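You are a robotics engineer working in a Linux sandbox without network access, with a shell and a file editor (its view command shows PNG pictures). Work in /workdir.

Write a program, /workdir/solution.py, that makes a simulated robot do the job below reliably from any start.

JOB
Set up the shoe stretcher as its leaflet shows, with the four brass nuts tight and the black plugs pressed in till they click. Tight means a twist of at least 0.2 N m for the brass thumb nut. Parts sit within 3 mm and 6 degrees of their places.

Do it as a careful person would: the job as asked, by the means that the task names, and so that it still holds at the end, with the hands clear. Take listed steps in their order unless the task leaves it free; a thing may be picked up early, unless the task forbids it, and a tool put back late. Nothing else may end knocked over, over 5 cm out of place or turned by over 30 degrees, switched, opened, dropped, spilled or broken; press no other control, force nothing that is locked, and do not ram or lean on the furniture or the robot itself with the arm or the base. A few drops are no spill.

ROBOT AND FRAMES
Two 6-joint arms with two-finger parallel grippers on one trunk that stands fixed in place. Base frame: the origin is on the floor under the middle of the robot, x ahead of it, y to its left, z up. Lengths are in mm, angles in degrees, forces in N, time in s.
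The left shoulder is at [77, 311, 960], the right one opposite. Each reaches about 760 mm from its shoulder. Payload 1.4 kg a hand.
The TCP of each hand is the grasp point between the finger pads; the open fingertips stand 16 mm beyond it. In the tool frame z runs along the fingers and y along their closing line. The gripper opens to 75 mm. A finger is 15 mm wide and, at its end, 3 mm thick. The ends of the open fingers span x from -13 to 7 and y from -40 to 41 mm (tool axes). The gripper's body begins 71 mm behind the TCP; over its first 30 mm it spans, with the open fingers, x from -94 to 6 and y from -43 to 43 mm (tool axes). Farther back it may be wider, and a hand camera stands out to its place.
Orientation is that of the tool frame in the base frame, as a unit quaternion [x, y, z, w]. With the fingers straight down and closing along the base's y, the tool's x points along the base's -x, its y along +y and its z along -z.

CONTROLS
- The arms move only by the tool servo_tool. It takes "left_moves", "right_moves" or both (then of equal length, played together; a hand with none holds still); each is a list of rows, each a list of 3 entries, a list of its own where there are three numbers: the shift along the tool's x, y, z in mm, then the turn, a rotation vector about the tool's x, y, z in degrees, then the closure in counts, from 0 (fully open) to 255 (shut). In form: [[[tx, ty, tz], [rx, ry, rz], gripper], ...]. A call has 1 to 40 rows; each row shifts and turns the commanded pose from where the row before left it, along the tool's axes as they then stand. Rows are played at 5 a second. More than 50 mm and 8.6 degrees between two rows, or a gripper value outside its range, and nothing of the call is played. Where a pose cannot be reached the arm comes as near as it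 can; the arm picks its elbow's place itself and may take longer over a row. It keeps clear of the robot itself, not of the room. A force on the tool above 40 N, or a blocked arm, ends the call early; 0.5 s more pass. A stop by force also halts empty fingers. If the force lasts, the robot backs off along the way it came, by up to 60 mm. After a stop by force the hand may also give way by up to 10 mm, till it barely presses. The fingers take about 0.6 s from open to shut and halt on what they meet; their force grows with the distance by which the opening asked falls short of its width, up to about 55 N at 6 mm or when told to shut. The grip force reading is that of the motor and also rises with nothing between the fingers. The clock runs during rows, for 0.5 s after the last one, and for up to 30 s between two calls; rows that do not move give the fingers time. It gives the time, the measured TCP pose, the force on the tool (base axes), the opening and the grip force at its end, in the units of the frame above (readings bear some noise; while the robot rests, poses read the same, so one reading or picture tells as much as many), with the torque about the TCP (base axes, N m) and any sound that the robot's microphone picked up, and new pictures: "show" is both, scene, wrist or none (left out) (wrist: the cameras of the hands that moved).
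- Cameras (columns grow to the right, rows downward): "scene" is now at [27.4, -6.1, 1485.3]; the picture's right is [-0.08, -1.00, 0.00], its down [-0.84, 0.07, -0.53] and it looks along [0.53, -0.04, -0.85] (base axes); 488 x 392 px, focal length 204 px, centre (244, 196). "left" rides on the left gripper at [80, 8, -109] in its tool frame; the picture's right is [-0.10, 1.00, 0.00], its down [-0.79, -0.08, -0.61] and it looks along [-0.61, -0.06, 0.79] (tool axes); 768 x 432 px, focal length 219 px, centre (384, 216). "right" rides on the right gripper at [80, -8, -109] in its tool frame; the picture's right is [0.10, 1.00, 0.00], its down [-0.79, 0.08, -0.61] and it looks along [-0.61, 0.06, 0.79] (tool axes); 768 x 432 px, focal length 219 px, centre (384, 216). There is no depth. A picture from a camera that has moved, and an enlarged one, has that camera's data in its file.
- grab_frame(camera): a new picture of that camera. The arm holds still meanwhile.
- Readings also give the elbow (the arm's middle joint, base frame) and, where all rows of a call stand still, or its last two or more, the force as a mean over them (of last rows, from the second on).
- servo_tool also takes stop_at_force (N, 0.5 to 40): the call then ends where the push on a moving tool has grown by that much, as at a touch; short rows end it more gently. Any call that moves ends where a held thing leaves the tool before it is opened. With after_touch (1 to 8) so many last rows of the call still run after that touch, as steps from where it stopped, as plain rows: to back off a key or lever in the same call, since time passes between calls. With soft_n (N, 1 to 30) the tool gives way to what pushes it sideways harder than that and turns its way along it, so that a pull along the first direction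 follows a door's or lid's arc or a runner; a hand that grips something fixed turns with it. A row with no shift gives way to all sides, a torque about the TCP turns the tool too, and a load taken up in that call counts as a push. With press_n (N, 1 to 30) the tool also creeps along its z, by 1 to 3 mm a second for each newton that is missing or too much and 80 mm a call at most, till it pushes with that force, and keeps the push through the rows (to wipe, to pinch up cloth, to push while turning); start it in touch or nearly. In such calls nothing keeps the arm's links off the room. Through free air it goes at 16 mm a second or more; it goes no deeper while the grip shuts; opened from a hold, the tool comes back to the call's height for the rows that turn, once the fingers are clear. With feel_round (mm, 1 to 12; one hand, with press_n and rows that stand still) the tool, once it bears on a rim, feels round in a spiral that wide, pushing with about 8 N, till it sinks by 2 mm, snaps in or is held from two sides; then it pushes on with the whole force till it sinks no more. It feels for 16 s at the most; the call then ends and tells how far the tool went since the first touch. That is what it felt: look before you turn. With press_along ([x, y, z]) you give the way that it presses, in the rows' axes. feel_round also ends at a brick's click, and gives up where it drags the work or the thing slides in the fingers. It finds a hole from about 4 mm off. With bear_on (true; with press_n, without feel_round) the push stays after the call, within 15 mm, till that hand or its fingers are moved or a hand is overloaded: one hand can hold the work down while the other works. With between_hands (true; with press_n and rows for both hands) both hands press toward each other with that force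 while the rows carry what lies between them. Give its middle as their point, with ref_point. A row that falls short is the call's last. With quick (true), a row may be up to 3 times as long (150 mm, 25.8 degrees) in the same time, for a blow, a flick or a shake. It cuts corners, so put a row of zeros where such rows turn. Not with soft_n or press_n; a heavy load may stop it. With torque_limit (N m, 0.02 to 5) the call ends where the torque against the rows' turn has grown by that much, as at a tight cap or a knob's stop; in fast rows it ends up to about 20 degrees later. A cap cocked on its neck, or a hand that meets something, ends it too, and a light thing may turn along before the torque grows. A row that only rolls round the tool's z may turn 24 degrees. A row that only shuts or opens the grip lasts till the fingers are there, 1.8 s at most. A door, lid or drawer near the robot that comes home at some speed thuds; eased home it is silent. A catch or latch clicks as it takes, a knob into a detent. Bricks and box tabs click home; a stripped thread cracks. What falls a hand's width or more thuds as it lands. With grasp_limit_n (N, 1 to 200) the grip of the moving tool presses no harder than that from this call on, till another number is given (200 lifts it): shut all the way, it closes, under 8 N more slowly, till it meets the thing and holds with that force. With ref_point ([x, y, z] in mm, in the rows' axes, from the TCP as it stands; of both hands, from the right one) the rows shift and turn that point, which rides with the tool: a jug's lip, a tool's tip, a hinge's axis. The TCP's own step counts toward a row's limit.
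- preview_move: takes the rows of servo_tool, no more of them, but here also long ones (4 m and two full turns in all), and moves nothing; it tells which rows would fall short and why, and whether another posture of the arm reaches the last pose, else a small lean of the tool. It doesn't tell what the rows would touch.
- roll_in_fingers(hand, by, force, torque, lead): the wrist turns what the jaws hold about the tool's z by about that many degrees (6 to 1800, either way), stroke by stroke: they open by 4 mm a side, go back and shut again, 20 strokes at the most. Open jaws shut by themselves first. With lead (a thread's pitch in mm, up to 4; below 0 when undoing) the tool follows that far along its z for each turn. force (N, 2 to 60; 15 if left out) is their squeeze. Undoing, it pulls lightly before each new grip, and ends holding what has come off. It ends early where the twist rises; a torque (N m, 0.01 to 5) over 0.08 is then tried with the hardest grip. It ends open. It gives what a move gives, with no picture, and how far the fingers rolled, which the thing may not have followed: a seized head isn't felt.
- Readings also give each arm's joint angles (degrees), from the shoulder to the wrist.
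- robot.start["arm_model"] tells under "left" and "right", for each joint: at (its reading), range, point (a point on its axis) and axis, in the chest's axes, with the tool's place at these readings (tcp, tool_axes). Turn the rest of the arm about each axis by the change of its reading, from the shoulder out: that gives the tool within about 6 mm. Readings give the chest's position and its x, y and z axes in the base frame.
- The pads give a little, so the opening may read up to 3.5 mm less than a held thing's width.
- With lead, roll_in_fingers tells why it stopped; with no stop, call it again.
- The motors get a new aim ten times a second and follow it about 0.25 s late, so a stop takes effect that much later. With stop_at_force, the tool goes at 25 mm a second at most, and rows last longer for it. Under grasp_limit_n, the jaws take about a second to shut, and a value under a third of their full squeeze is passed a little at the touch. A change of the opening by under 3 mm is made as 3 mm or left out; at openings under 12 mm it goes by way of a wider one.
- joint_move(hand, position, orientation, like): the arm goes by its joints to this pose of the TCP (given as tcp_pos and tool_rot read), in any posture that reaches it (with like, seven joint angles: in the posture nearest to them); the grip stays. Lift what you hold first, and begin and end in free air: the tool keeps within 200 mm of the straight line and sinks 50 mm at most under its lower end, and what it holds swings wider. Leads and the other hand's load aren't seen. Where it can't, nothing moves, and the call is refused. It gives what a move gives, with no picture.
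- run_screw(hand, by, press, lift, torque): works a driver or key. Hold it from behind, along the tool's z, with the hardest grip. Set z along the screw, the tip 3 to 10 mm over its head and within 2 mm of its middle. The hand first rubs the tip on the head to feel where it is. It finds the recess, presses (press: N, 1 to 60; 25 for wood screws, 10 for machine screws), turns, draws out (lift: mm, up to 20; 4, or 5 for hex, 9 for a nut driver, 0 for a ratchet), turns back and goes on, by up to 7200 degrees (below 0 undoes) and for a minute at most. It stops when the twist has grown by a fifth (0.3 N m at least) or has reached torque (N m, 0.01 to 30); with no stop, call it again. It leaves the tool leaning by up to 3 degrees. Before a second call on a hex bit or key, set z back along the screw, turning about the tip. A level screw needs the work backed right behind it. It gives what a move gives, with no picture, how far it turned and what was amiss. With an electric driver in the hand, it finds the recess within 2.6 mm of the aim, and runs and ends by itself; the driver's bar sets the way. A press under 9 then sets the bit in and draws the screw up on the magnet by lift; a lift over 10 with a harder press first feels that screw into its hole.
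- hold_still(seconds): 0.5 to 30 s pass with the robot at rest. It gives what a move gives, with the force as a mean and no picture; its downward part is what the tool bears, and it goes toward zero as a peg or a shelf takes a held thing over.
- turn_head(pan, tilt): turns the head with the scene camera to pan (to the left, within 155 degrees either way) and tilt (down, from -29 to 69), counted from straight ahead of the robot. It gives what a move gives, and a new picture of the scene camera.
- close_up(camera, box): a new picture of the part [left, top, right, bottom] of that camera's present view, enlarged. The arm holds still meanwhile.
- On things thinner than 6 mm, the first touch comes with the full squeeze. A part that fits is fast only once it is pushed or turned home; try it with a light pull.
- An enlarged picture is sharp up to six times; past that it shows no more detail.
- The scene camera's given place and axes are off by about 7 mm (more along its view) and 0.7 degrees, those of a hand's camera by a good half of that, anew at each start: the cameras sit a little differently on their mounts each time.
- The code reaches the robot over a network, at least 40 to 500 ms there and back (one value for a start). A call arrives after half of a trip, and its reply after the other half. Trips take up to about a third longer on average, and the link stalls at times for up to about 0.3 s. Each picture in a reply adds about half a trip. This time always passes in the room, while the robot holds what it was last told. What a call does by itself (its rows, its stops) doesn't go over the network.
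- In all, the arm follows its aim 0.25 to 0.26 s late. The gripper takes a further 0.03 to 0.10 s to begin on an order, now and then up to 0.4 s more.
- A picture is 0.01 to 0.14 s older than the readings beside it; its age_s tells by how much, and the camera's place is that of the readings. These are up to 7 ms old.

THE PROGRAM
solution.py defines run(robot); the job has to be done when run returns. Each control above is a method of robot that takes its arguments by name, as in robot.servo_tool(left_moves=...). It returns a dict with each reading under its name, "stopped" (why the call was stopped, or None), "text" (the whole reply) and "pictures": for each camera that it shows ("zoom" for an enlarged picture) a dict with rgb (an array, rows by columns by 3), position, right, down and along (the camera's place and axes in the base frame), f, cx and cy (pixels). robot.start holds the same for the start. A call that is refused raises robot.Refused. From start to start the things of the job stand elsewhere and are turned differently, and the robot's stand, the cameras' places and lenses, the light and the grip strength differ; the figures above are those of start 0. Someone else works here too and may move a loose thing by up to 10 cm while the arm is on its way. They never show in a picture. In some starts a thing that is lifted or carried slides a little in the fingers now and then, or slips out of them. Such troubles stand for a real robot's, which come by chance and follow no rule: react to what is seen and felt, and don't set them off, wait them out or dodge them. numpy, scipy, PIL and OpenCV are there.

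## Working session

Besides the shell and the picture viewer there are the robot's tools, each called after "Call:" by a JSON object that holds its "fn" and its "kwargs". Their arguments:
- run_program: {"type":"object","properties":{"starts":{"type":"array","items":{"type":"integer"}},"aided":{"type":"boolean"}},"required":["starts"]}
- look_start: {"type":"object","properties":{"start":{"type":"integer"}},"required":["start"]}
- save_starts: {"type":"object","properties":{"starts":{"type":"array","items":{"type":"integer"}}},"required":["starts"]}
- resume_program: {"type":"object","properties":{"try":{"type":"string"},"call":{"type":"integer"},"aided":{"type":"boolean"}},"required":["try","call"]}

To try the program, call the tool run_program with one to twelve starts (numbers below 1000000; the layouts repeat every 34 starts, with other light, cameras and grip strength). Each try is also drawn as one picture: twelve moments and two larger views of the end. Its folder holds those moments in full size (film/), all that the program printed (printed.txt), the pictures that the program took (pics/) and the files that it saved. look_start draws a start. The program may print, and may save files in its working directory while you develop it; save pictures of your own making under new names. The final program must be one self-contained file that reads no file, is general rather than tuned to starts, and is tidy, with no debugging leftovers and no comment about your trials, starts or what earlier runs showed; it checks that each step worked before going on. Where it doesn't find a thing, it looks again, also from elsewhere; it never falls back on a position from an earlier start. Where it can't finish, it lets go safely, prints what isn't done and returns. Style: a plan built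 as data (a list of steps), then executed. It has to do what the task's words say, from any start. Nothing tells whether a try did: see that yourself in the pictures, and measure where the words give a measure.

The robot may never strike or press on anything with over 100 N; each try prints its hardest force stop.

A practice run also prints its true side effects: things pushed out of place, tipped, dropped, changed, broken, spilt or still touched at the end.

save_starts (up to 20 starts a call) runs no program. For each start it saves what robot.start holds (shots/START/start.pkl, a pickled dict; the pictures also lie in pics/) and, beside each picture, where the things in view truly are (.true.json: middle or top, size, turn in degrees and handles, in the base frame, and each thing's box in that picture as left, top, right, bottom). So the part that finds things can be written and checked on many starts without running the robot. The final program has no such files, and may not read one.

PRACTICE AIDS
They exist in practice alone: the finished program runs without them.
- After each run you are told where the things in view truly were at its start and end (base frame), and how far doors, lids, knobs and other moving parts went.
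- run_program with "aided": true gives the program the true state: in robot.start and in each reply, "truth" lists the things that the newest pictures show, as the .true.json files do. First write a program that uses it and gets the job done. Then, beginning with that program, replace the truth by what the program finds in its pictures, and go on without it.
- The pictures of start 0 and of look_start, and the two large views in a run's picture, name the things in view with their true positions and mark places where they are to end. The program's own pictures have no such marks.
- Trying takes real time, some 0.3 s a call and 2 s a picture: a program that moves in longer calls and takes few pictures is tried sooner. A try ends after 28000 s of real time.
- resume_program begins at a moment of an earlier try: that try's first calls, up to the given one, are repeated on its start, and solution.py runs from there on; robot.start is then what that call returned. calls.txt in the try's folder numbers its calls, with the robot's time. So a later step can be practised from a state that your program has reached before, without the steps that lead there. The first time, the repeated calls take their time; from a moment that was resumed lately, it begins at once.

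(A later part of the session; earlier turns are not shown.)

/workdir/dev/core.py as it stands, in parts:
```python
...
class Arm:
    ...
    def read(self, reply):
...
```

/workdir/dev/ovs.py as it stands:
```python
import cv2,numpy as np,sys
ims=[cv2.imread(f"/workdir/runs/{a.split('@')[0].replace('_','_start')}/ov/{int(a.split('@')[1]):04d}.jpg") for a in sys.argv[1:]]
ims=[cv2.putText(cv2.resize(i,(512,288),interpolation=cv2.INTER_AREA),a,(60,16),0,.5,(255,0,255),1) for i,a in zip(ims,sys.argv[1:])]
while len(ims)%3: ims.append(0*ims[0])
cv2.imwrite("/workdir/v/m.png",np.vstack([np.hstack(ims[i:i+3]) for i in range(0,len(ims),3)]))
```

```bash
cd /workdir && awk '/STEP 8 /,/STEP 9 /' runs/086_start127/notes.txt | grep "tip off\|round\|TROUBLE\|STEP\|set down" | cut -c1-110 | head -70; awk '/STEP 18 /,0' runs/086_start127/notes.txt | grep -v "sink\|rival\|peck\|  +\| down " | cut -c1-170 | head -24; python3 dev/ovs.py 086_205@33 086_205@35 086_205@37 086_205@15 086_127@50 086_127@107
```

```text
216 STEP 8 fit the spreader wedge (right stretcher) True clock 499 cpu 1
229 TROUBLE fit the inner toe half (left stretcher) stopped in row 8 (left hand): the held thing left the tool
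251 set down inf inf [ 66. 238.   0.]
251 tip off 14.26 [ 0.9  0.2 -0.4] 3.00 0.00 [-0.9 -0.2  0.5]
258 round [(1.68, 180, array([-73.5,  29.4, -64. ])), (0.66, 0, array([ -5. , 112.9, -25.1])), (0.31, 90, arra
269 set down inf inf [ 66. 238.   0.]
269 tip off 14.52 [-0.1  0.9  0.4] 9.05 1.08 [ 0.2 -0.9  0.3]
276 round [(1.89, 180, array([ 20.3, -10. ,  -8.2])), (0.65, 0, array([22.4,  2.5, 13.9])), (0.55, 89, array([
287 set down inf inf [ 66. 238.   0.]
287 tip off 14.13 [-0.2  0.9  0.3] 7.82 1.00 [ 0.1 -0.9  0.4]
297 round [(1.82, 180, array([ 13.9, -22.9, -11.9])), (0.75, 0, array([ 24.6, -13.2,  21.9]))]
308 set down inf inf [ 66. 238.   0.]
308 tip off 14.52 [-0.2  0.9  0.4] 3.30 1.17 [-0.   0.9  0.5]
316 round [(1.88, 180, array([ 26.7, -19.8, -13. ]))]
327 set down inf inf [ 66. 238.   0.]
327 tip off 13.59 [-0.2  0.9  0.3] 6.05 1.00 [ 0.1 -0.9  0.4]
334 round [(1.68, 180, array([  8.7, -23.2, -11.5])), (0.58, 0, array([ -3.4, 101.1,  15.5]))]
345 set down inf inf [ 66. 238.   0.]
345 tip off 14.51 [-0.2  0.9  0.4] 3.00 1.17 [-0.1  0.9  0.5]
352 round [(1.68, 180, array([ 12. , -11.4, -12.8]))]
365 set down inf inf [ 66. 238.   0.]
365 tip off 13.93 [-0.2  0.9  0.3] 4.66 1.00 [-0.   0.9  0.4]
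372 round [(1.62, 180, array([ 22.6, -18.2, -10.9]))]
383 set down inf inf [ 66. 238.   0.]
383 tip off 14.10 [-0.2  0.9  0.3] 8.14 1.00 [ 0.1 -0.9  0.4]
390 round [(1.72, 180, array([ 25.6, -10.4, -11.5])), (0.57, 89, array([-13.4, 100. ,  13.8])), (0.38, 89, arr
391 TROUBLE fit the inner toe half (left stretcher) the left inner toe could not be held the right way
414 set down inf inf [ 66. 238.   0.]
414 tip off 14.53 [-0.1  0.9  0.4] 10.03 1.08 [0.  0.9 0.4]
421 round [(1.76, 180, array([26.8, -8.3, -8.6]))]
433 set down 0.28 3.59 [ 28. 212. -80.]
448 set down inf inf [ 66. 238.   0.]
448 tip off 14.89 [0.1 0.9 0.3] 3.42 1.04 [ 0.  -0.9  0.3]
455 round [(1.72, 180, array([ 23.4,   3.7, -13.7])), (0.68, 0, array([ 13.3, -43. ,   8. ]))]
478 set down inf inf [ 66. 238.   0.]
478 tip off 14.20 [-0.1  0.9  0.4] 8.78 1.08 [0.  0.9 0.4]
485 round [(1.86, 180, array([17.5, -7.2, -7.7])), (0.49, 0, array([ 21. , 111.1,  21.5]))]
497 set down inf inf [ 66. 238.   0.]
497 tip off 14.24 [-0.2  0.9  0.3] 8.77 1.00 [ 0.1 -0.9  0.4]
506 round [(1.81, 180, array([ 12.9, -22.7, -11.8]))]
517 set down inf inf [ 66. 238.   0.]
517 tip off 14.50 [-0.2  0.9  0.4] 3.00 1.17 [-0.   0.9  0.5]
524 round [(1.88, 180, array([ 23. , -18.8, -12.8])), (0.73, 0, array([27. , -3.9, 17.8])), (0.6, 0, array([-3
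525 TROUBLE fit the inner toe half (left stretcher) the left inner toe could not be held the right way
536 set down inf inf [ 66. 238.   0.]
536 tip off 14.19 [-0.2  0.9  0.3] 8.70 1.00 [ 0.1 -0.9  0.4]
543 round [(1.9, 180, array([ 11.6, -23.5, -12.3])), (0.75, 0, array([ 21.5, -12.7,  20.7]))]
556 set down inf inf [ 66. 238.   0.]
556 tip off 14.87 [-0.2 -0.9  0.3] 4.38 1.17 [ 0.  -0.9  0.4]
563 round [(1.87, 180, array([ 16.5,   1.8, -12.5])), (0.66, 0, array([  3. , 104.8,  16.6]))]
585 set down inf inf [ 66. 238.   0.]
585 tip off 15.04 [-0.1  0.9  0.4] 8.91 1.08 [0.1 0.9 0.4]
593 round [(1.84, 90, array([-0.2,  9.2, -2.8])), (0.47, 0, array([-111.7,   77.1,   17.7]))]
604 set down inf inf [ 66. 238.   0.]
604 tip off 4.98 [-0.1  0.6 -0.8] 3.00 0.00 [0.1 0.8 0.6]
611 round [(1.74, 0, array([-8.3,  7.5, -7.5]))]
622 set down 0.28 3.59 [  28.  212. -100.]
650 STEP 9 fit the inner toe half (left stretcher) True clock 1583 cpu 82
888 STEP 18 press the outer plug till it clicks (left stretcher) True clock 2084 cpu 0
888 CHECKPOINT s18
888 route plug left 11.27 None False
891 loose plug 0.00 0.00 0.00 0.00 [0. 0. 0.]
893 loose plug 0.00 0.00 0.00 0.00 [0. 0. 0.]
894 round [(0.79, 0, array([  6.5, -64.7,   0. ]))]
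895 loose plug 0.22 0.22 1.07 0.00 [ 0.1 -0.4  0.7]
895 TROUBLE stand a plug in the outer toe half (right stretcher) the plug is not seen where it was
906 newcomers [-129.5  311.1] [267.3 215.3] lost [200.6 178.4]
933 route plug left 8.91 None False
936 loose plug 0.39 0.39 2.03 30.00 [  0.    0.7 207.5]
938 loose plug 0.39 0.39 2.15 30.00 [  4.6  -1.7 277.6]
939 round [(1.01, 0, array([ 5.1, -1.4,  0. ])), (0.75, 0, array([  48.4, -101.2,    8.8])), (0.61, 0, array([  32.1, -101.9,   17.1]))]
940 loose plug 0.37 0.37 2.08 30.00 [ 0.2 -1.3 61.9]
940 TROUBLE stand a plug in the outer toe half (right stretcher) the plug is not seen where it was
951 newcomers [-97.3 479.6] [-129.3  310.9] [268.  215.5] lost [-98.5 476.9]
982 route plug left 10.10 None False
985 loose plug 0.44 0.44 2.41 0.00 [  4.3  -0.7 275.9]
988 loose plug 0.37 0.37 2.08 30.00 [  2.5  -0.4 122.7]
989 round [(1.01, 0, array([ 3.2, -0.5,  0. ])), (0.76, 0, array([  11.4, -103.7,    9.1]))]
990 loose plug 0.36 0.36 2.02 30.00 [ -2.4  -0.9 -32.3]
990 TROUBLE stand a plug in the outer toe half (right stretcher) the plug is not seen where it was
1001 newcomers [-97.5 479.7] [-129.4  311.1] lost [-100.4  477.9]
1030 route plug right 2.10 None True
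```

View /workdir/v/m.png

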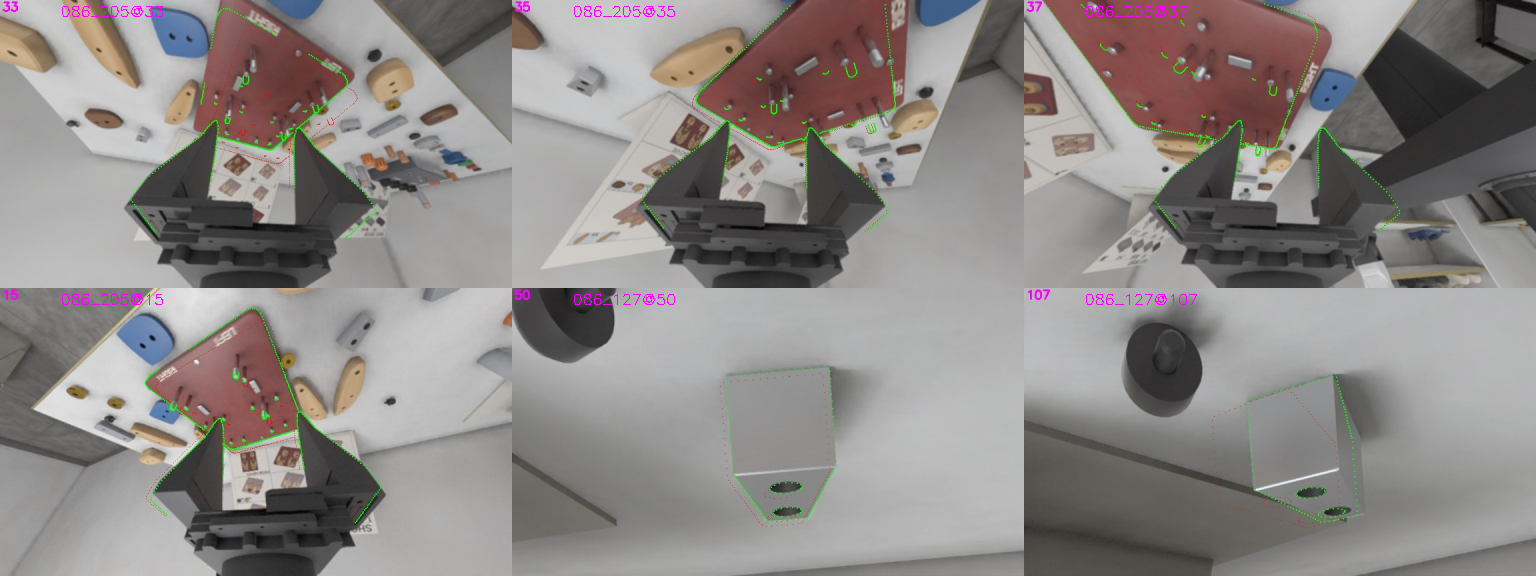

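```bash
cd /workdir && python3 - <<'EOF'
import glob,re
for f in sorted(glob.glob('runs/0[5-8]*/notes.txt')):
    L=open(f).read().split("\n"); out=[]; last=None
    for i,l in enumerate(L):
        m=re.match(r"\d+ loose (.*?) (\d\.\d\d) \S+ \S+ (\S+) ",l)
        if m: last=(m.group(1),m.group(3))
        m=re.match(r"(\d+) tip off (\S+) (\[.*?\]) (\S+) (\S+)",l)
        if m:
            nxt=next((re.match(r"\d+ loose (.*?) (\d\.\d\d) \S+ \S+ (\S+) ",x) for x in L[i+1:] if re.match(r"\d+ loose ",x)),None)
            out.append(f"{last[0]}@{m.group(1)} {float(last[1]):.0f}->{float(nxt.group(3)) if nxt else -1:.0f} (exp {m.group(5)} {m.group(3)} h{m.group(4)})")
    if out and '127' not in f and int(f[5:8])>=54: print(f[5:-10],*out,sep="\n    ")
EOF
```

```text
054_start0
    right inner toe@56 0->88 (exp 1.00 [ 0.1  0.9 -0.5] h3.00)
    right inner toe@73 88->180 (exp 0.00 [0.1 0.8 0.6] h3.00)
    right inner toe@91 180->0 (exp 0.00 [-0.9 -0.1 -0.4] h3.00)
    instep block@110 0->180 (exp 0.00 [ 1.  -0.  -0.2] h3.00)
    instep block@127 180->180 (exp 2.00 [0.2 0.  1. ] h3.00)
    instep block@143 180->89 (exp 1.33 [-0.9 -0.3  0.1] h3.00)
    instep block@159 89->0 (exp 0.00 [-0.8 -0.1 -0.5] h3.00)
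    wedge@187 0->94 (exp 0.00 [ 0.   1.  -0.3] h3.00)
    wedge@208 94->0 (exp 0.00 [ 0.1  0.3 -0.9] h3.00)
    nut@228 0->0 (exp 1.00 [-1.   0.2 -0.2] h3.52)
    heel riser@284 0->91 (exp 0.00 [ 1.  -0.  -0.1] h3.00)
054_start10
    left outer toe@56 0->180 (exp 0.00 [0.9 0.4 0.3] h3.00)
    left outer toe@74 180->91 (exp 0.00 [ 0.9 -0.1 -0.4] h3.00)
    left outer toe@92 91->0 (exp 0.00 [ 0.1  0.7 -0.7] h3.00)
    nut@110 0->90 (exp 1.00 [-1.   0.2 -0.2] h5.49)
    nut@126 90->0 (exp 0.00 [ 0.9 -0.1  0.4] h3.19)
    heel block@153 0->91 (exp 0.67 [ 1.  -0.2  0.2] h3.00)
    wedge@190 0->91 (exp 0.00 [ 0.2 -0.9 -0.3] h3.00)
054_start4
    left outer toe@60 0->0 (exp 1.00 [-0.2 -0.8 -0.5] h6.86)
    left outer toe@75 0->0 (exp 1.00 [-0.2 -0.8 -0.5] h6.87)
    left outer toe@90 0->0 (exp 1.00 [-0.2 -0.8 -0.5] h7.11)
    nut@110 0->90 (exp 1.00 [-1.   0.2 -0.2] h3.94)
    nut@126 90->0 (exp 0.00 [ 0.8 -0.   0.6] h3.00)
    heel block@171 0->91 (exp 0.79 [ 1.  -0.1  0.1] h3.00)
    wedge@210 0->91 (exp 0.00 [ 0.9 -0.  -0.5] h3.00)
    wedge@233 91->0 (exp 0.00 [0.2 0.  1. ] h3.00)
054_start9
    left outer toe@56 0->0 (exp 1.00 [-0.   0.9 -0.4] h8.10)
    left outer toe@72 0->0 (exp 1.00 [-0.2 -0.8 -0.5] h3.00)
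    left outer toe@89 0->0 (exp 1.00 [ 0.1  0.9 -0.5] h3.00)
    nut@113 0->90 (exp 1.00 [-1.   0.2 -0.2] h4.67)
    nut@133 90->0 (exp 0.00 [0.9 0.1 0.5] h3.00)
    heel block@201 0->91 (exp 0.62 [ 1.  -0.1  0.2] h3.00)
    wedge@241 0->94 (exp 0.00 [ 0.  -0.7 -0.7] h3.00)
055_start13
    nut@870 180->0 (exp 1.04 [ 0.2 -1.   0.1] h4.16)
    nut@981 90->0 (exp 0.12 [ 0.9  0.1 -0.4] h3.00)
061_start47
    plug@683 0->0 (exp 0.00 [-0.7  0.  -0.7] h6.30)
071_start54
    nut@966 180->0 (exp 1.00 [ 0.1 -1.   0. ] h3.26)
    nut@1165 90->0 (exp 0.00 [ 0.8 -0.  -0.6] h3.00)
072_start0
    heel block@768 180->91 (exp 1.00 [1. 0. 0.] h3.00)
    heel block@787 91->0 (exp 0.17 [ 0.8 -0.  -0.6] h3.00)
072_start14
    wedge@209 88->0 (exp 0.00 [ 0.1 -0.5  0.9] h3.00)
    right outer toe@390 90->0 (exp 0.00 [-0.1  0.6 -0.8] h3.00)
    nut@1210 90->0 (exp 0.00 [ 0.9  0.  -0.5] h3.00)
072_start15
    wedge@242 88->0 (exp 0.00 [-0.1 -0.4 -0.9] h3.87)
    left inner toe@312 180->0 (exp 0.00 [ 0.8  0.3 -0.4] h3.00)
072_start18
    heel riser@133 91->0 (exp 0.00 [0.1 0.1 1. ] h3.00)
072_start2
    nut@932 180->90 (exp 1.12 [-0.3 -1.   0.2] h3.00)
    nut@1091 90->0 (exp 0.00 [ 0.8 -0.  -0.6] h3.00)
072_start21
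    right inner toe@333 88->0 (exp 0.00 [-0.   0.6 -0.8] h3.00)
072_start26
    wedge@170 94->0 (exp 0.12 [ 0.1  0.4 -0.9] h3.00)
    left inner toe@235 180->180 (exp 1.00 [0.2 0.9 0.3] h3.00)
    left inner toe@253 180->180 (exp 1.29 [0.1 0.9 0.5] h3.00)
    left inner toe@270 180->180 (exp 1.12 [0.2 0.9 0.4] h3.00)
    left inner toe@287 180->180 (exp 1.12 [0.2 0.9 0.4] h3.00)
    left inner toe@304 180->180 (exp 1.00 [0.2 0.9 0.3] h3.00)
    left inner toe@321 180->180 (exp 1.29 [0.1 0.9 0.5] h3.00)
    left inner toe@338 180->180 (exp 1.12 [0.2 0.9 0.4] h3.00)
    left inner toe@355 180->180 (exp 1.12 [0.2 0.9 0.4] h3.00)
    left inner toe@372 180->180 (exp 1.12 [0.2 0.9 0.4] h3.00)
    left inner toe@391 180->180 (exp 1.00 [0.2 0.9 0.3] h3.00)
    left inner toe@410 180->180 (exp 1.12 [0.2 0.9 0.4] h3.00)
    left inner toe@427 180->180 (exp 1.12 [0.2 0.9 0.4] h3.00)
    left inner toe@448 180->180 (exp 1.33 [-0.1 -0.9  0.4] h7.82)
    left inner toe@468 180->180 (exp 1.12 [0.2 0.9 0.4] h4.39)
    left inner toe@489 180->180 (exp 1.17 [-0.2 -0.9  0.3] h6.03)
    left inner toe@511 180->180 (exp 1.17 [-0.2  0.9  0.4] h3.00)
    left inner toe@533 180->180 (exp 1.33 [0.  0.9 0.5] h7.20)
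    left inner toe@552 180->180 (exp 1.08 [-0.3  0.9  0.4] h3.00)
    left inner toe@571 180->180 (exp 1.17 [-0.2  0.9  0.4] h3.00)
    left inner toe@588 180->0 (exp 0.00 [ 0.9  0.2 -0.4] h3.00)
    nut@1290 180->0 (exp 1.04 [ 0.2 -1.   0.1] h3.00)
    nut@1441 180->90 (exp 1.00 [-1.  -0.1  0.1] h3.00)
    nut@1461 90->0 (exp 0.00 [ 0.9  0.  -0.5] h3.00)
    nut@1693 90->0 (exp 0.00 [ 0.6  0.  -0.8] h3.00)
072_start30
    wedge@217 88->0 (exp 0.21 [ 0.2 -0.5 -0.8] h3.00)
072_start5
    wedge@214 94->0 (exp 0.04 [0.3 0.4 0.9] h3.00)
    left inner toe@286 89->0 (exp 0.00 [ 0.  -0.5 -0.8] h3.00)
    heel block@995 180->91 (exp 1.00 [1. 0. 0.] h3.00)
    heel block@1013 91->0 (exp 0.00 [ 0.7 -0.  -0.7] h3.00)
    nut@1313 180->90 (exp 1.00 [-0.1 -1.   0. ] h3.54)
    nut@1373 90->0 (exp 0.00 [ 0.9  0.  -0.5] h3.00)
073_start62
    nut@623 180->90 (exp 1.04 [0.  1.  0.1] h4.48)
    nut@651 90->90 (exp 0.00 [ 0.8 -0.  -0.6] h3.00)
    nut@968 90->0 (exp 0.08 [ 0.9 -0.  -0.5] h3.00)
073_start69
    wedge@516 94->0 (exp 0.00 [0.  0.3 0.9] h3.00)
078_start81
    plug@569 90->30 (exp 0.04 [-0.9  0.   0.4] h3.00)
    plug@587 30->30 (exp 0.00 [-0.9 -0.1  0.4] h4.19)
    plug@607 30->0 (exp 0.00 [-1.  -0.   0.3] h7.19)
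086_start171
    wedge@350 88->0 (exp 0.08 [ 0.  -0.5  0.9] h3.00)
086_start239
    wedge@346 94->0 (exp 0.00 [-0.   0.2 -1. ] h3.00)
```

```bash
cd /workdir && ls && wc -l src/* && cat src/h_job.py
```

```text
build.py
dev
held
mont.py
old
pics
release.py
runs
shots
solution.py
src
start0
v
   178 src/a_geometry.py
   129 src/b_shapes.py
   147 src/c_vision.py
   342 src/d_arm.py
   252 src/e_search.py
   231 src/f_room.py
   462 src/g_plans.py
   271 src/h_job.py
   550 src/i_hands.py
    92 src/z_plan.py
  2654 total


# ---------------------------------------------------------------- looking

NOTHING = np.zeros((0, 3))
# Places of the hand over the plate (x, outward, z, inward heading, tilt) from which it is calibrated.
CALIBRATION_VIEWS = ((-120, 90, 170, 20, 15), (-40, 100, 130, 45, 25), (-60, 60, 130, 100, 15), (0, 160, 110, 80, 35),
                     (0, 90, 120, 0, 35), (-90, 40, 110, -40, 20), (-130, 70, 110, 0, -10), (-60, 120, 110, 0, 45))


def note(*words):
    pass


def widths_for(doubt):
    deviation = np.sqrt(doubt[:3, :3].trace() + 4 * doubt[3:, 3:].trace())
    return [width for width in (40, 28, 20, 14, 9, 6, 3) if width < 2.5 * deviation + 3] + [1.5, 1]


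class Eyes:
    """Keeps the knowledge of the room and the arms' calibration up to date."""

    def __init__(self, robot):
        self.link = Link(robot)
        self.arms = list(self.link.arms.values())
        for arm in self.arms:
            arm.white = white_of(robot.start["pictures"][arm.name]["rgb"])
        self.room = self.head = None

    def travel(self, arm, q, held=NOTHING, without=None, rest=2):
        """Takes the arm to joint angles q round everything known, with the other arm out of the way."""
        for other in self.arms:
            if other is not arm:
                self.park(other)
        if not within(q, 0):
            raise Trouble("the place is out of reach")
        if np.abs(q - arm.q).max() > 25:
            arm.bias, arm.misses = np.zeros(3), 0
        for leeway in (1, 1.5, 2):
            stopped = arm.send(arm.lead(plan_way(arm, self.room.relief(without), q, max(arm.gap, 1.), held)), rest=rest)
            if stopped:
                raise Trouble(stopped)
            miss = untwist(inv(links(arm.sign, q)[6]) @ arm.measured)
            if np.linalg.norm(miss[:3]) < 12 * leeway and np.linalg.norm(miss[3:]) < 2.5 * leeway:
                return
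            note("travel missed", miss)
            arm.relax()
        raise Trouble("the arm did not get to its place")

    def park(self, arm):
        if np.abs(arm.q - PARKED).max() > 6:
            way = (plan_way(arm, self.room.relief(), PARKED, max(arm.gap, 1.), NOTHING) if self.room
                   else arm.swing_path(arm.q, PARKED))
            arm.send(arm.lead(way))

    def overview(self):
        for arm in self.arms:
            self.park(arm)
        self.link.call("turn_head", pan=2, tilt=60)
        return View(self.link.overview(SEARCHED))

    def survey(self):
        view = self.overview()
        plate = find_plate(view)
        if plate is None:
            raise Trouble("the base plate was not found")
        self.head, plate = inv(plate), view.given @ plate
        robot = inv(shift(*plate[:2, 3], 757) @ turn("z", heading(plate)))
        for arm in self.arms:
            arm.calibration.base = robot
        self.room = Room(find_slab(view, self.head, robot), self.arms, table_plan(view, self.head))
        self.take_in(find_parts(view, self.head, ways_to_lie(SHAPES), *self.room.bounds()))
        self.room.survey()

    def resurvey(self):
        """Maps the unknown things on the table anew."""
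        view = self.overview()
        self.room.plan = table_plan(view, self.head)
        self.room.survey()
        return view

    def missing(self):
        return [kind for kind in SHAPES if sum(part.kind == kind for part in self.room.parts) < STOCK[kind]]

    def take_in(self, found, least=SURE, most=99):
        """Adds newly found parts as far as the kit has them.

        Places where something new has turned up are trusted; those beyond reach, or looked at in vain, are doubted."""
        def merit(part):
            far = ramp(self.room.remoteness(part), 750, 800)
            new = any(np.linalg.norm(place - part.middle()[:2]) < 25 for place in newcomers)
            denials = sum(np.linalg.norm((place - part.middle())[:2]) < 12 for place in self.room.denied)
            return part.merit + .3 * new - .5 * far - .55 * denials

        newcomers = self.room.newcomers() if self.room.upset else []
        supported, limit = self.room.support(), len(self.room.parts) + most
        for part in sorted(found, key=merit, reverse=True):
            if merit(part) > least and part.kind in self.missing() and supported(part) and len(self.room.parts) < limit:
                self.room.parts.append(part)

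    def cover(self, arm, without=None):
        """What may stand in the way of the hand camera's view."""
        world = inv(arm.camera())
        return [(hand_shape(arm.gap + 1), inv(arm.calibration.camera())), (SLAB, world @ self.room.robot @ shift(3)),
                *((part.shape, world @ part.pose) for part in self.room.parts if part is not without)]

    def see_plate(self, arm, view, least=.3):
        calibration, guess = arm.calibration, inv(arm.camera())
        doubt = carried(calibration.camera_doubt(arm.q, arm.play), guess)
        fit = track(view, PLATE, guess, doubt, self.cover(arm), widths_for(doubt))
        note("plate", fit.share, fit.holes, fit.length, untwist(inv(arm.tool()) @ inv(calibration.camera() @ fit.pose)))
        if fit.share > least and fit.length > 300 * least:
            calibration.learn(arm.q, arm.play, fit)
            return True
        return False

    def calibrate(self, side):
        arm = self.link.arms[side]
        calibration, good = arm.calibration, 0
        arm.set_grip(75)
        for x, y, z, yaw, tilt in CALIBRATION_VIEWS:
            poses = shift(x - np.arange(0, 200, 20.), -arm.sign * y, z) @ hand_pose(arm.sign * yaw, tilt)
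            q = calibration.joints(poses)
            q = q[within(q, 8)]
            q = q[hand_room(arm, self.room.relief(), q, 75., NOTHING) == len(Relief.MARGINS)]
            if len(q):
                self.travel(arm, q[0], rest=4)
                view = arm.look()
                good += self.see_plate(arm, view, .5)
                tool = inv(calibration.camera())
                doubt = carried(calibration.doubt[18:24, 18:24], tool) + spread(.3, .3, .3, .1, .1, .1)
                palm = [(Shape([Solid(PALM)]), tool)]
                fit = track(view, fingers_shape(arm.gap), tool, doubt, palm, (8, 5, 3, 1.5, 1))
                if fit.share > .5:
                    calibration.learn_fingers(fit)
        if good < 4:
            raise Trouble(f"the {arm.name} hand's camera could not be calibrated")

    def close_look(self, arm, part, margin):
        return arm.look(part.middle() + box((-1, 1), (-1, 1), (-.6, .6)) * (.75 * part.shape.radius + margin))

    def see_loose(self, arm, part, least=.78):
        """Refines a loose part's pose, and which way up it lies; tells whether the part is there."""
        view, camera, cover = self.close_look(arm, part, 16), arm.camera(), self.cover(arm, part)
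        flat = part.pose @ inv(part.tip)
        flat, tip, fit = settle(view, camera, part.kind, flat, cover, (12, 8, 5, 3, 1.5, 1, 1), part.tip)
        (*place, yaw), level = spot(part.kind, flat), shift(z=rise(part.kind, flat))
        choices, rivals = [(flat, tip, fit)], []
        if part.kind == "plug" and fit.share > .1 and (fit.share < .8 or part.ambiguous):
            rivals = list(product(map(tipped, (0, 30, 68, 90)), range(0, 360, 30)))
        elif part.kind in self.room.upset:
            rivals = [(other, yaw) for other in (np.eye(4), *LIES[part.kind].tips) if other[2, 2] * tip[2, 2] < -.9]
        for tip, yaw in rivals:
            guess = level @ resting(part.kind, *place, yaw)
            choices.append(settle(view, camera, part.kind, guess, cover, (7, 4, 2.5, 1.5, 1), tip))
        merits = [fit.share - lean(tip) / 2000 + .08 * (part.kind != "plug") * fit.length / part.shape.radius
                  for _, tip, fit in choices]
        flat, tip, fit = choices[np.argmax(merits)]
        note("rival", np.array(merits[:2]) * 100)
        if rivals and part.kind == "plug":
            part.ambiguous = any(merit > max(merits) - .08 and (a @ b)[:3, 2] @ (flat @ tip)[:3, 2] < .5
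                                 for merit, (a, b, _) in zip(merits, choices))
        note("loose", part.kind, fit.share, fit.holes, fit.length / part.shape.radius, float(lean(tip)), np.subtract(spot(part.kind, flat), spot(part.kind, part.pose @ inv(part.tip))))
        seen = fit.share + .15 * (fit.holes > .8) > least and fit.length > 2 * part.shape.radius
        if seen:
            part.pose, part.tip = flat @ tip, tip
        return seen

    def see_held(self, arm, part, grasp):
        """The tool's pose in the frame of the part that it holds, or None. A slide in the fingers must show clearly."""
        part.pose = arm.tool() @ inv(grasp)
        view, mount, best = self.close_look(arm, part, 10), arm.calibration.camera(), None
        firm = carried(spread(1.5, .7, 1.5, 1.5, 2.5, 2), inv(grasp))
        slid = carried(spread(6, 1, 6, 3, 12, 6), inv(grasp))
        for doubt, widths in ((firm, (2.5, 1.5, 1, 1)), (firm, widths_for(firm / 9)), (slid, widths_for(slid / 9))):
            fit = track(view, part.shape, inv(grasp @ mount), doubt, self.cover(arm, part), widths)
            note("held", part.kind, fit.share, fit.holes, untwist(inv(grasp) @ inv(mount @ fit.pose)))
            if best is None or fit.share > best.share + .06 and (fit.share > .92 or best.share < .42):
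                best = fit
        # The polished wedge mirrors what is round it, which hides much of its outline.
        return inv(mount @ best.pose) if best.share > (.25 if part.kind == "wedge" else .42) else None

    def see_fitted(self, arm, part):
        """How far a part sits above where it was put; looks from elsewhere before it gives the part up."""
        doubt = spread(.5, .5, 3, 1, 1, .01) if part.kind in ("plug", "nut") else spread(1.2, 1.2, 3, 2, 2, 2)
        for again in (False, True):
            arm = again and self.look_over(part.middle()) or arm
            view = self.close_look(arm, part, 16)
            for height in (1.5, 9, 17, 27, 35, 47):
                guess = inv(arm.camera()) @ shift(z=height) @ part.pose
                fit = track(view, part.shape, guess, doubt, self.cover(arm, part), (6, 4, 2.5, 1.5, 1))
                off = untwist(inv(part.pose) @ arm.camera() @ fit.pose)
                note("fitted", part.kind, fit.share, fit.holes, fit.length, off)
                if fit.share > (.45 if height < 2 else .65) and np.linalg.norm(off[:2]) < 5:
                    return off[2] - 1.5
        self.room.lose(part)
        raise Trouble(f"the {part.kind} is not on its seat")

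    def look_over(self, point):
        """Brings a hand's camera high over a point, to a new place each time; gives that arm, or None."""
        hands = hand_poses(30., np.arange(-25, 56, 10.))
        relief, choices = self.room.relief(), []
        for arm, (spot_seen, added) in product(self.arms, (((0, -90, 220), 0), ((0, -150, 235), 2.5))):
            tools = shift(*(point - at(hands @ arm.calibration.mount, [spot_seen])[:, 0]).T) @ hands
            eyes = (tools @ arm.calibration.mount)[:, :3, 3]
            robot = inv(self.room.robot)
            hidden = [SLAB.solids[0].hides(eye, at(robot, [point]), 20.)[0] for eye in at(robot, eyes)]
            cost = assess(arm, relief, tools, 58., 0)[0] + 8 * (1 - unit(eyes - point)[:, 2]) + 5. * np.array(hidden)
            choices.append((cost.min() + added + (np.abs(arm.q - PARKED).max() < 6) / 2, arm, tools[cost.argmin()]))
        cost, arm, tool = min(choices, key=lambda choice: choice[0])
        if not np.isfinite(cost):
            return None
        arm.shunned.append(tool)
        self.travel(arm, arm.calibration.joints(tool), rest=3)
        return arm

    def find_round(self, arm, point, kinds, *without):
        """The parts that a hand's camera finds round a point, on the table or on other things."""
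        view = arm.look(point + box((-140, 140), (-140, 140), (0,)))
        known = [part for part in self.room.parts if part not in without]
        return find_parts(view, arm.camera(), ways_to_lie(kinds, self.room.upset), point[:2] - 125, point[:2] + 125,
                          self.cover(arm)[:2], known, self.room.support(*without))

    def find_again(self, part, fallen=False):
        """Looks for a part from high over the place where it was; tells whether it has moved."""
        place, tip = part.middle(), part.tip
        arm = self.look_over(place)
        if fallen or not (arm and self.see_loose(arm, part)):
            found = self.find_round(arm, place, [part.kind], part) if arm else []
            note("round", [(round(float(x.merit), 2), round(float(lean(x.tip))), x.middle() - place) for x in found[:3]])
            if found:
                best = max(found, key=lambda other: other.merit - np.linalg.norm(other.middle() - place) / 400)
                part.pose, part.tip, part.ambiguous = best.pose, best.tip, best.ambiguous
            if not found or not self.see_loose(arm, part, .6):
                self.room.lose(part)
                raise Trouble(f"the {part.kind} is not seen where it was")
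        if self.room.clutter[self.room.cells(part.middle())] > TABLE:
            self.resurvey()
        return np.linalg.norm(part.middle() - place) > 10 or lean(inv(tip) @ part.tip) > 1

    def scan(self, places):
        """Looks for missing parts round these places with the hands' cameras."""
        found = []
        for x, y in places:
            point, kinds = np.array([x, y, TABLE]), [kind for kind in self.missing() if kind in NEEDED]
            arm = kinds and self.look_over(point)
            if arm:
                found += self.find_round(arm, point, kinds)
                self.take_in(found)
        self.room.survey()
        return found

    def scan_front(self):
        """Scans along the robot's front, where the head's camera does not see."""
        return self.scan(at(self.room.robot, box((200,), (0, -190, 190, -380, 380), (0,)))[:, :2])

    def search(self, kind=None):
        """Looks everywhere for missing parts; a doubtful find counts only if it is the only one of this kind."""
        view = self.resurvey()
        places, self.room.lost = [place[:2] for place in self.room.lost], []
        found = find_parts(view, self.head, ways_to_lie(self.missing()), *self.room.bounds(), known=self.room.parts)
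        self.take_in(found)
        self.room.survey()
        note("newcomers", *self.room.newcomers(), "lost", *places)
        over_plate = box((-80, 70), (-70, 70), (0,))[:, :2]
        found += self.scan(self.room.newcomers() + places) + self.scan_front() + self.scan(over_plate)
        self.take_in([part for part in found if part.kind == kind], SURE if self.room.loose(kind) else .85, 1)
        self.room.survey()
        if kind and not self.room.loose(kind):
            self.room.denied = []
            raise Trouble(f"no {kind} was found")
```

```bash
cd /workdir && cat src/e_search.py
```

```text
# ---------------------------------------------------------------- finding the parts

RESTING = {kind: shift(-shape.centre[0], -shape.centre[1]) for kind, shape in SHAPES.items()}
RESTING["plug"] = shift(z=9) @ turn("y", -90) @ shift(z=-4)
STOCK = {kind: 1 if "toe" in kind else 4 if kind in ("plug", "nut") else 2 for kind in SHAPES}
CELL, SURE = 2., 1.32


def resting(kind, x, y, yaw):
    """The pose of a loose part with its middle at x, y; a plug lies with its stem along yaw."""
    return shift(x, y, TABLE) @ turn("z", yaw) @ RESTING[kind]


def spot(kind, pose):
    """The x, y and yaw of a loose part."""
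    flat = pose @ inv(RESTING[kind])
    return flat[0, 3], flat[1, 3], heading(flat)


def rise(kind, pose):
    """How far over the table a loose part lies."""
    return (pose @ inv(RESTING[kind]))[2, 3] - TABLE


def tipped(angle):
    """The pose of a plug that leans on its dome, in the frame of one that lies flat at that place."""
    pose = turn("y", -90 - angle) @ shift(z=-4)
    return inv(RESTING["plug"]) @ shift(z=-at(pose, SHAPES["plug"].points)[:, 2].min()) @ pose


DOWNS = ball(1, 0, 1200)
NEARBY = np.argsort(-DOWNS @ DOWNS.T)[:, :24]


def leaning(kind, downs):
    """The poses of a part with these directions of its own pointing down, over the origin and touching z = 0."""
    axes = unit(np.cross(downs, DOWN) + (1e-6, 0, 0)) * np.degrees(np.arccos(downs @ DOWN))[:, None]
    poses = twist(np.c_[0 * downs, axes]) @ shift(*-SHAPES[kind].centre)
    return shift(z=-at(poses, SHAPES[kind].points)[..., 2].min(-1)) @ poses


class Lies:
    """What becomes of a part that is let go with each of DOWNS, in its own frame, pointing down.

    Its middle sinks by drop, and it may end so many quarter turns from lying properly.
    Tips are its wrong ways of lying."""

    def __init__(self, kind):
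        shape = SHAPES[kind]
        grid = box(*np.linspace(shape.points.min(0), shape.points.max(0), 24).T)
        inside = np.any([(np.c_[grid, np.ones(len(grid))] @ solid.planes.T).max(1) < 0 for solid in shape.solids], 0)
        height = (DOWNS @ (shape.points - grid[inside].mean(0)).T).max(1)
        ends = NEARBY[np.arange(len(DOWNS)), height[NEARBY].argmin(1)]
        for _ in range(6):
            ends = ends[ends]
        upright = np.abs(DOWNS @ DOWN) if kind in ("heel riser", "wedge") else DOWNS @ DOWN
        turns = 1. * (upright < -.8) if kind == "plug" else np.round(np.arccos(upright) / (np.pi / 2))
        self.drop, self.turns = height - height[ends], np.maximum(turns[ends], turns[ends][NEARBY].mean(1))
        downs = []
        for end in sorted(set(ends[turns[ends] > 0]), key=lambda end: -(ends == end).sum()):
            down = DOWNS[end] if kind != "nut" else np.array([np.hypot(*DOWNS[end, :2]), 0, DOWNS[end, 2]])
            if all(down @ other < .96 for other in downs):
                downs.append(down)
        self.tips = list(inv(RESTING[kind]) @ leaning(kind, np.array(downs))) if kind != "plug" else []


LIES = {kind: Lies(kind) for kind in SHAPES}


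def disc(radius):
    n = 2 * int(round(radius / CELL)) + 1
    return cv2.getStructuringElement(cv2.MORPH_ELLIPSE, (n, n))


def polygon(shape, corners):
    mask = np.zeros(shape, np.uint8)
    hull = cv2.convexHull(np.round(16 * corners[:, 1::-1]).astype(np.int32))
    return cv2.fillConvexPoly(mask, hull, 1, shift=4)


class Plan:
    """A view redrawn on a level plane of the world; rows run along x and columns along y."""

    def __init__(self, view, camera, low, high, z, cover=()):
        self.low, self.z, self.eye = np.array(low, float), z, camera[:3, 3]
        x, y = np.meshgrid(*(np.arange(a, b, CELL) for a, b in zip(low, high)), indexing="ij")
        self.points = np.stack([x, y, z + 0 * x], -1)
        seen = at(inv(camera), self.points.reshape(-1, 3)).reshape(self.points.shape)
        self.rgb, self.valid = view.sample(view.pixels(seen)), view.shows(seen, 1)
        for shape, pose in cover:
            for solid in shape.solids:
                self.valid[self.valid] = ~solid.hides(inv(pose)[:3, 3], at(inv(pose), seen[self.valid]), 1.)
        self.colourless = ramp(tones(self.rgb)[1], .11, .05)

    def cells(self, points):
        """Where world points appear in the plan."""
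        ray = points - self.eye
        return (self.eye[:2] + ray[..., :2] * (self.z - self.eye[2]) / np.minimum(ray[..., 2:], -1) - self.low) / CELL

    def contrast(self, brightness):
        """How much lighter each cell is than its wider surroundings, as a logarithm."""
        light = np.where(self.valid, np.log(brightness + 8), 0).astype(np.float32)
        ground = cv2.morphologyEx(cv2.medianBlur(light, 3), cv2.MORPH_CLOSE, np.ones((31, 31), np.uint8))
        return light - cv2.blur(cv2.morphologyEx(ground, cv2.MORPH_OPEN, np.ones((21, 21), np.uint8)), (9, 9))

    def likeness(self, stuff):
        if stuff == "black":
            on_colour = 1 - cv2.blur(self.colourless, (21, 21))
            return ramp(self.contrast(self.rgb.max(-1)) - .45 * on_colour, -.5, -1.) * self.colourless
        if stuff == "grey":
            return ramp(np.abs(self.contrast(self.rgb.min(-1))), .06, .2) * self.colourless
        return likeness(stuff, self.rgb)

    def pits(self):
        light = np.log(self.rgb.sum(-1) + 24)
        return ramp(cv2.morphologyEx(light, cv2.MORPH_BLACKHAT, disc(8)), .25, .8) * self.valid


def spins_freely(kind, tip):
    return kind == "nut" and abs(tip[2, 2]) > .9


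def suggest(view, camera, kind, tip, low, high, cover):
    """Rough flat poses with their middles between low and high where the view looks like this part, tipped so."""
    shape = SHAPES[kind]
    stuff, reach = shape.solids[0].stuff, shape.radius + 30
    top = TABLE + (9 if kind == "plug" else at(RESTING[kind] @ tip, shape.points)[:, 2].max())
    plan = Plan(view, camera, np.subtract(low, reach), np.add(high, reach), top, cover)
    like, pits = plan.likeness(stuff) * plan.valid, plan.pits().astype(np.float32)
    like = np.where(plan.valid, like, .3).astype(np.float32)
    if stuff == "grey" and tip[2, 2] > .9:
        seeds = cv2.dilate(np.uint8((pits > .5) & (cv2.blur(plan.colourless, (11, 11)) > .8)),
                           disc(5.5 + np.abs(shape.holes[:, 0] - shape.centre[0]).max()))
    else:
        seeds = cv2.morphologyEx(np.uint8(like > .5), cv2.MORPH_OPEN, disc(4))
        if stuff == "black":
            seeds &= 1 - cv2.dilate(cv2.erode(seeds, disc(22)), disc(26))
        seeds = cv2.dilate(seeds, disc(6))
    half, found = int(reach / CELL), []
    seeds[:half], seeds[-half:], seeds[:, :half], seeds[:, -half:] = 0, 0, 0, 0
    for rows, columns in ndimage.find_objects(ndimage.label(seeds)[0]):
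        around = slice(rows.start - half, rows.stop + half), slice(columns.start - half, columns.stop + half)
        middle = plan.points[rows, columns].mean((0, 1))
        yaws = np.arange(0, 360, 360 if spins_freely(kind, tip) else 5 if "toe" in kind else 10)
        scores = []
        for yaw in yaws:
            pose = resting(kind, *middle[:2], yaw) @ tip
            rims = shape.rims(at(inv(pose), plan.eye))
            origin, size = plan.cells(middle) - half, (2 * half + 1,) * 2
            pieces = [polygon(size, plan.cells(at(pose, solid.points)) - origin) for solid in shape.solids]
            body = np.max(pieces, 0)
            holes = sum((polygon(size, plan.cells(at(pose, rim[0] - rim[2])) - origin) for rim in rims), 0 * body)
            ring = cv2.dilate(body, disc(6)) - cv2.dilate(body, disc(2))
            weights = (body > holes) / body.sum() - .7 * ring / ring.sum()
            score = cv2.matchTemplate(like[around], weights.astype(np.float32), cv2.TM_CCORR)
            if holes.any():
                weights = holes / holes.sum() - 3 * (body > cv2.dilate(holes, disc(2))) / body.sum()
                pitted = cv2.matchTemplate(pits[around], weights.astype(np.float32), cv2.TM_CCORR)
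                score += (.9 if stuff == "grey" else .3) * pitted
            scores.append(score * seeds[rows, columns])
        scores = np.array(scores)
        peaks = scores == ndimage.maximum_filter(scores, (7, 9, 9), mode=("wrap", "nearest", "nearest"))
        peaks = np.argwhere(peaks & (scores > max(.5, scores.max() - .3)))
        for k, i, j in sorted(peaks, key=lambda peak: -scores[tuple(peak)])[:8]:
            found.append((scores[k, i, j], resting(kind, *plan.points[rows, columns][i, j, :2], yaws[k])))
    return found


def settle(view, camera, kind, flat, cover, widths=(5, 3, 1.5, 1), tip=np.eye(4)):
    """Fits a part that rests on the table or on other things; gives its flat world pose, its tip and the fit."""
    raised = rise(kind, flat) > 1
    if kind == "plug":
        up, slant = 1.5 if raised else .5, .4
    else:
        up, slant = (4, 10) if raised else (1, 3) if lean(tip) > 1 else (.5, .4)
    doubt = carried(spread(5, 5, up, slant, slant, .01 if spins_freely(kind, tip) else 10), RESTING[kind] @ tip)
    fit = track(view, SHAPES[kind], inv(camera) @ flat @ tip, doubt, cover, widths)
    if raised and kind != "plug":
        tip = min([np.eye(4), *LIES[kind].tips], key=lambda tip: lean(camera @ fit.pose @ inv(tip)))
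    flat = camera @ fit.pose @ inv(tip)
    return flat if raised else resting(kind, *spot(kind, flat)), tip, fit


class Part:
    """A part of the kit. Tip is how it leans from lying flat; a plug is ambiguous until its two ends are told apart."""

    def __init__(self, kind, pose, tip=np.eye(4), merit=1.):
        self.kind, self.pose, self.tip, self.merit = kind, pose, tip, merit
        self.fitted, self.ambiguous = False, kind == "plug"

    @property
    def shape(self):
        return SHAPES[self.kind]

    def middle(self):
        return at(self.pose, self.shape.centre)

    def tumbled(self):
        return lean(self.tip) > (60 if self.kind == "plug" else 1)

    def echoes(self, other, eye):
        """Whether the two could be one and the same thing to a camera at eye."""
        aside = np.linalg.norm(np.cross(unit(self.middle() - eye), other.middle() - eye))
        return self.shape.solids[0].stuff == other.shape.solids[0].stuff and aside < min(.6 * self.shape.radius, 15)

    def overlaps(self, other):
        return any((solid.planes @ np.append(at(inv(a.pose), b.middle()), 1)).max() < 5
                   for a, b in ((self, other), (other, self)) for solid in a.shape.solids)


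def ways_to_lie(kinds, upset=()):
    """Kind, tip and rises: each kind flat on the table, and upset ones in any way and on other things too."""
    return [*((kind, np.eye(4), (0, 9, 17, 29, 43) if kind in upset else (0,)) for kind in kinds),
            *((kind, tip, (0, 17)) for kind in kinds if kind in upset for tip in LIES[kind].tips)]


def find_parts(view, camera, ways, low, high, cover=(), known=(), supported=None):
    """The parts that the view shows lying in these ways, besides the known ones; the surest first."""
    def new(part, others):
        return not any(part.overlaps(other) or part.echoes(other, camera[:3, 3]) for other in others)

    found, kept = [], []
    for kind, tip, rises in ways:
        for (score, flat), height in product(suggest(view, camera, kind, tip, low, high, cover), rises):
            ray = camera[:3, 3] - at(flat @ tip, SHAPES[kind].centre)
            flat = shift(*ray * height / ray[2]) @ flat
            if new(Part(kind, flat @ tip), known):
                widths = (9, 6, 4, 3, 1.5, 1) if height or lean(tip) > 1 else (5, 3, 1.5, 1)
                flat, found_tip, fit = settle(view, camera, kind, flat, cover, widths, tip)
                unusual = .12 * (height > 0) + .1 * (lean(tip) > 1)
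                merit = fit.share + .5 * fit.holes + .5 * min(score, 1) - unusual
                found.append(Part(kind, flat @ found_tip, found_tip, merit))
    for part in sorted(filter(supported, found), key=lambda part: -part.merit):
        if new(part, [*known, *kept]):
            kept.append(part)
    return kept


def find_plate(view, height=757.):
    """The pose of the base plate in the head's camera, or None."""
    plan = Plan(view, view.given, (150, -500), (850, 500), height)
    red = cv2.morphologyEx(np.uint8(plan.valid * plan.likeness("red") > .5), cv2.MORPH_OPEN, disc(10))
    labels, count = ndimage.label(red)
    if not count:
        return None
    cells = plan.points[labels == np.bincount(labels.ravel())[1:].argmax() + 1][:, :2]
    (x, y), _, angle = cv2.minAreaRect(cells.astype(np.float32))
    guess = inv(view.given) @ shift(x, y, height) @ turn("z", (angle + 45) % 90 - 45)
    fit = track(view, PLATE, guess, spread(15, 15, 15, .7, .7, 3), (), (14, 9, 6, 3, 1.5, 1))
    return fit.pose if fit.share > .5 else None
```

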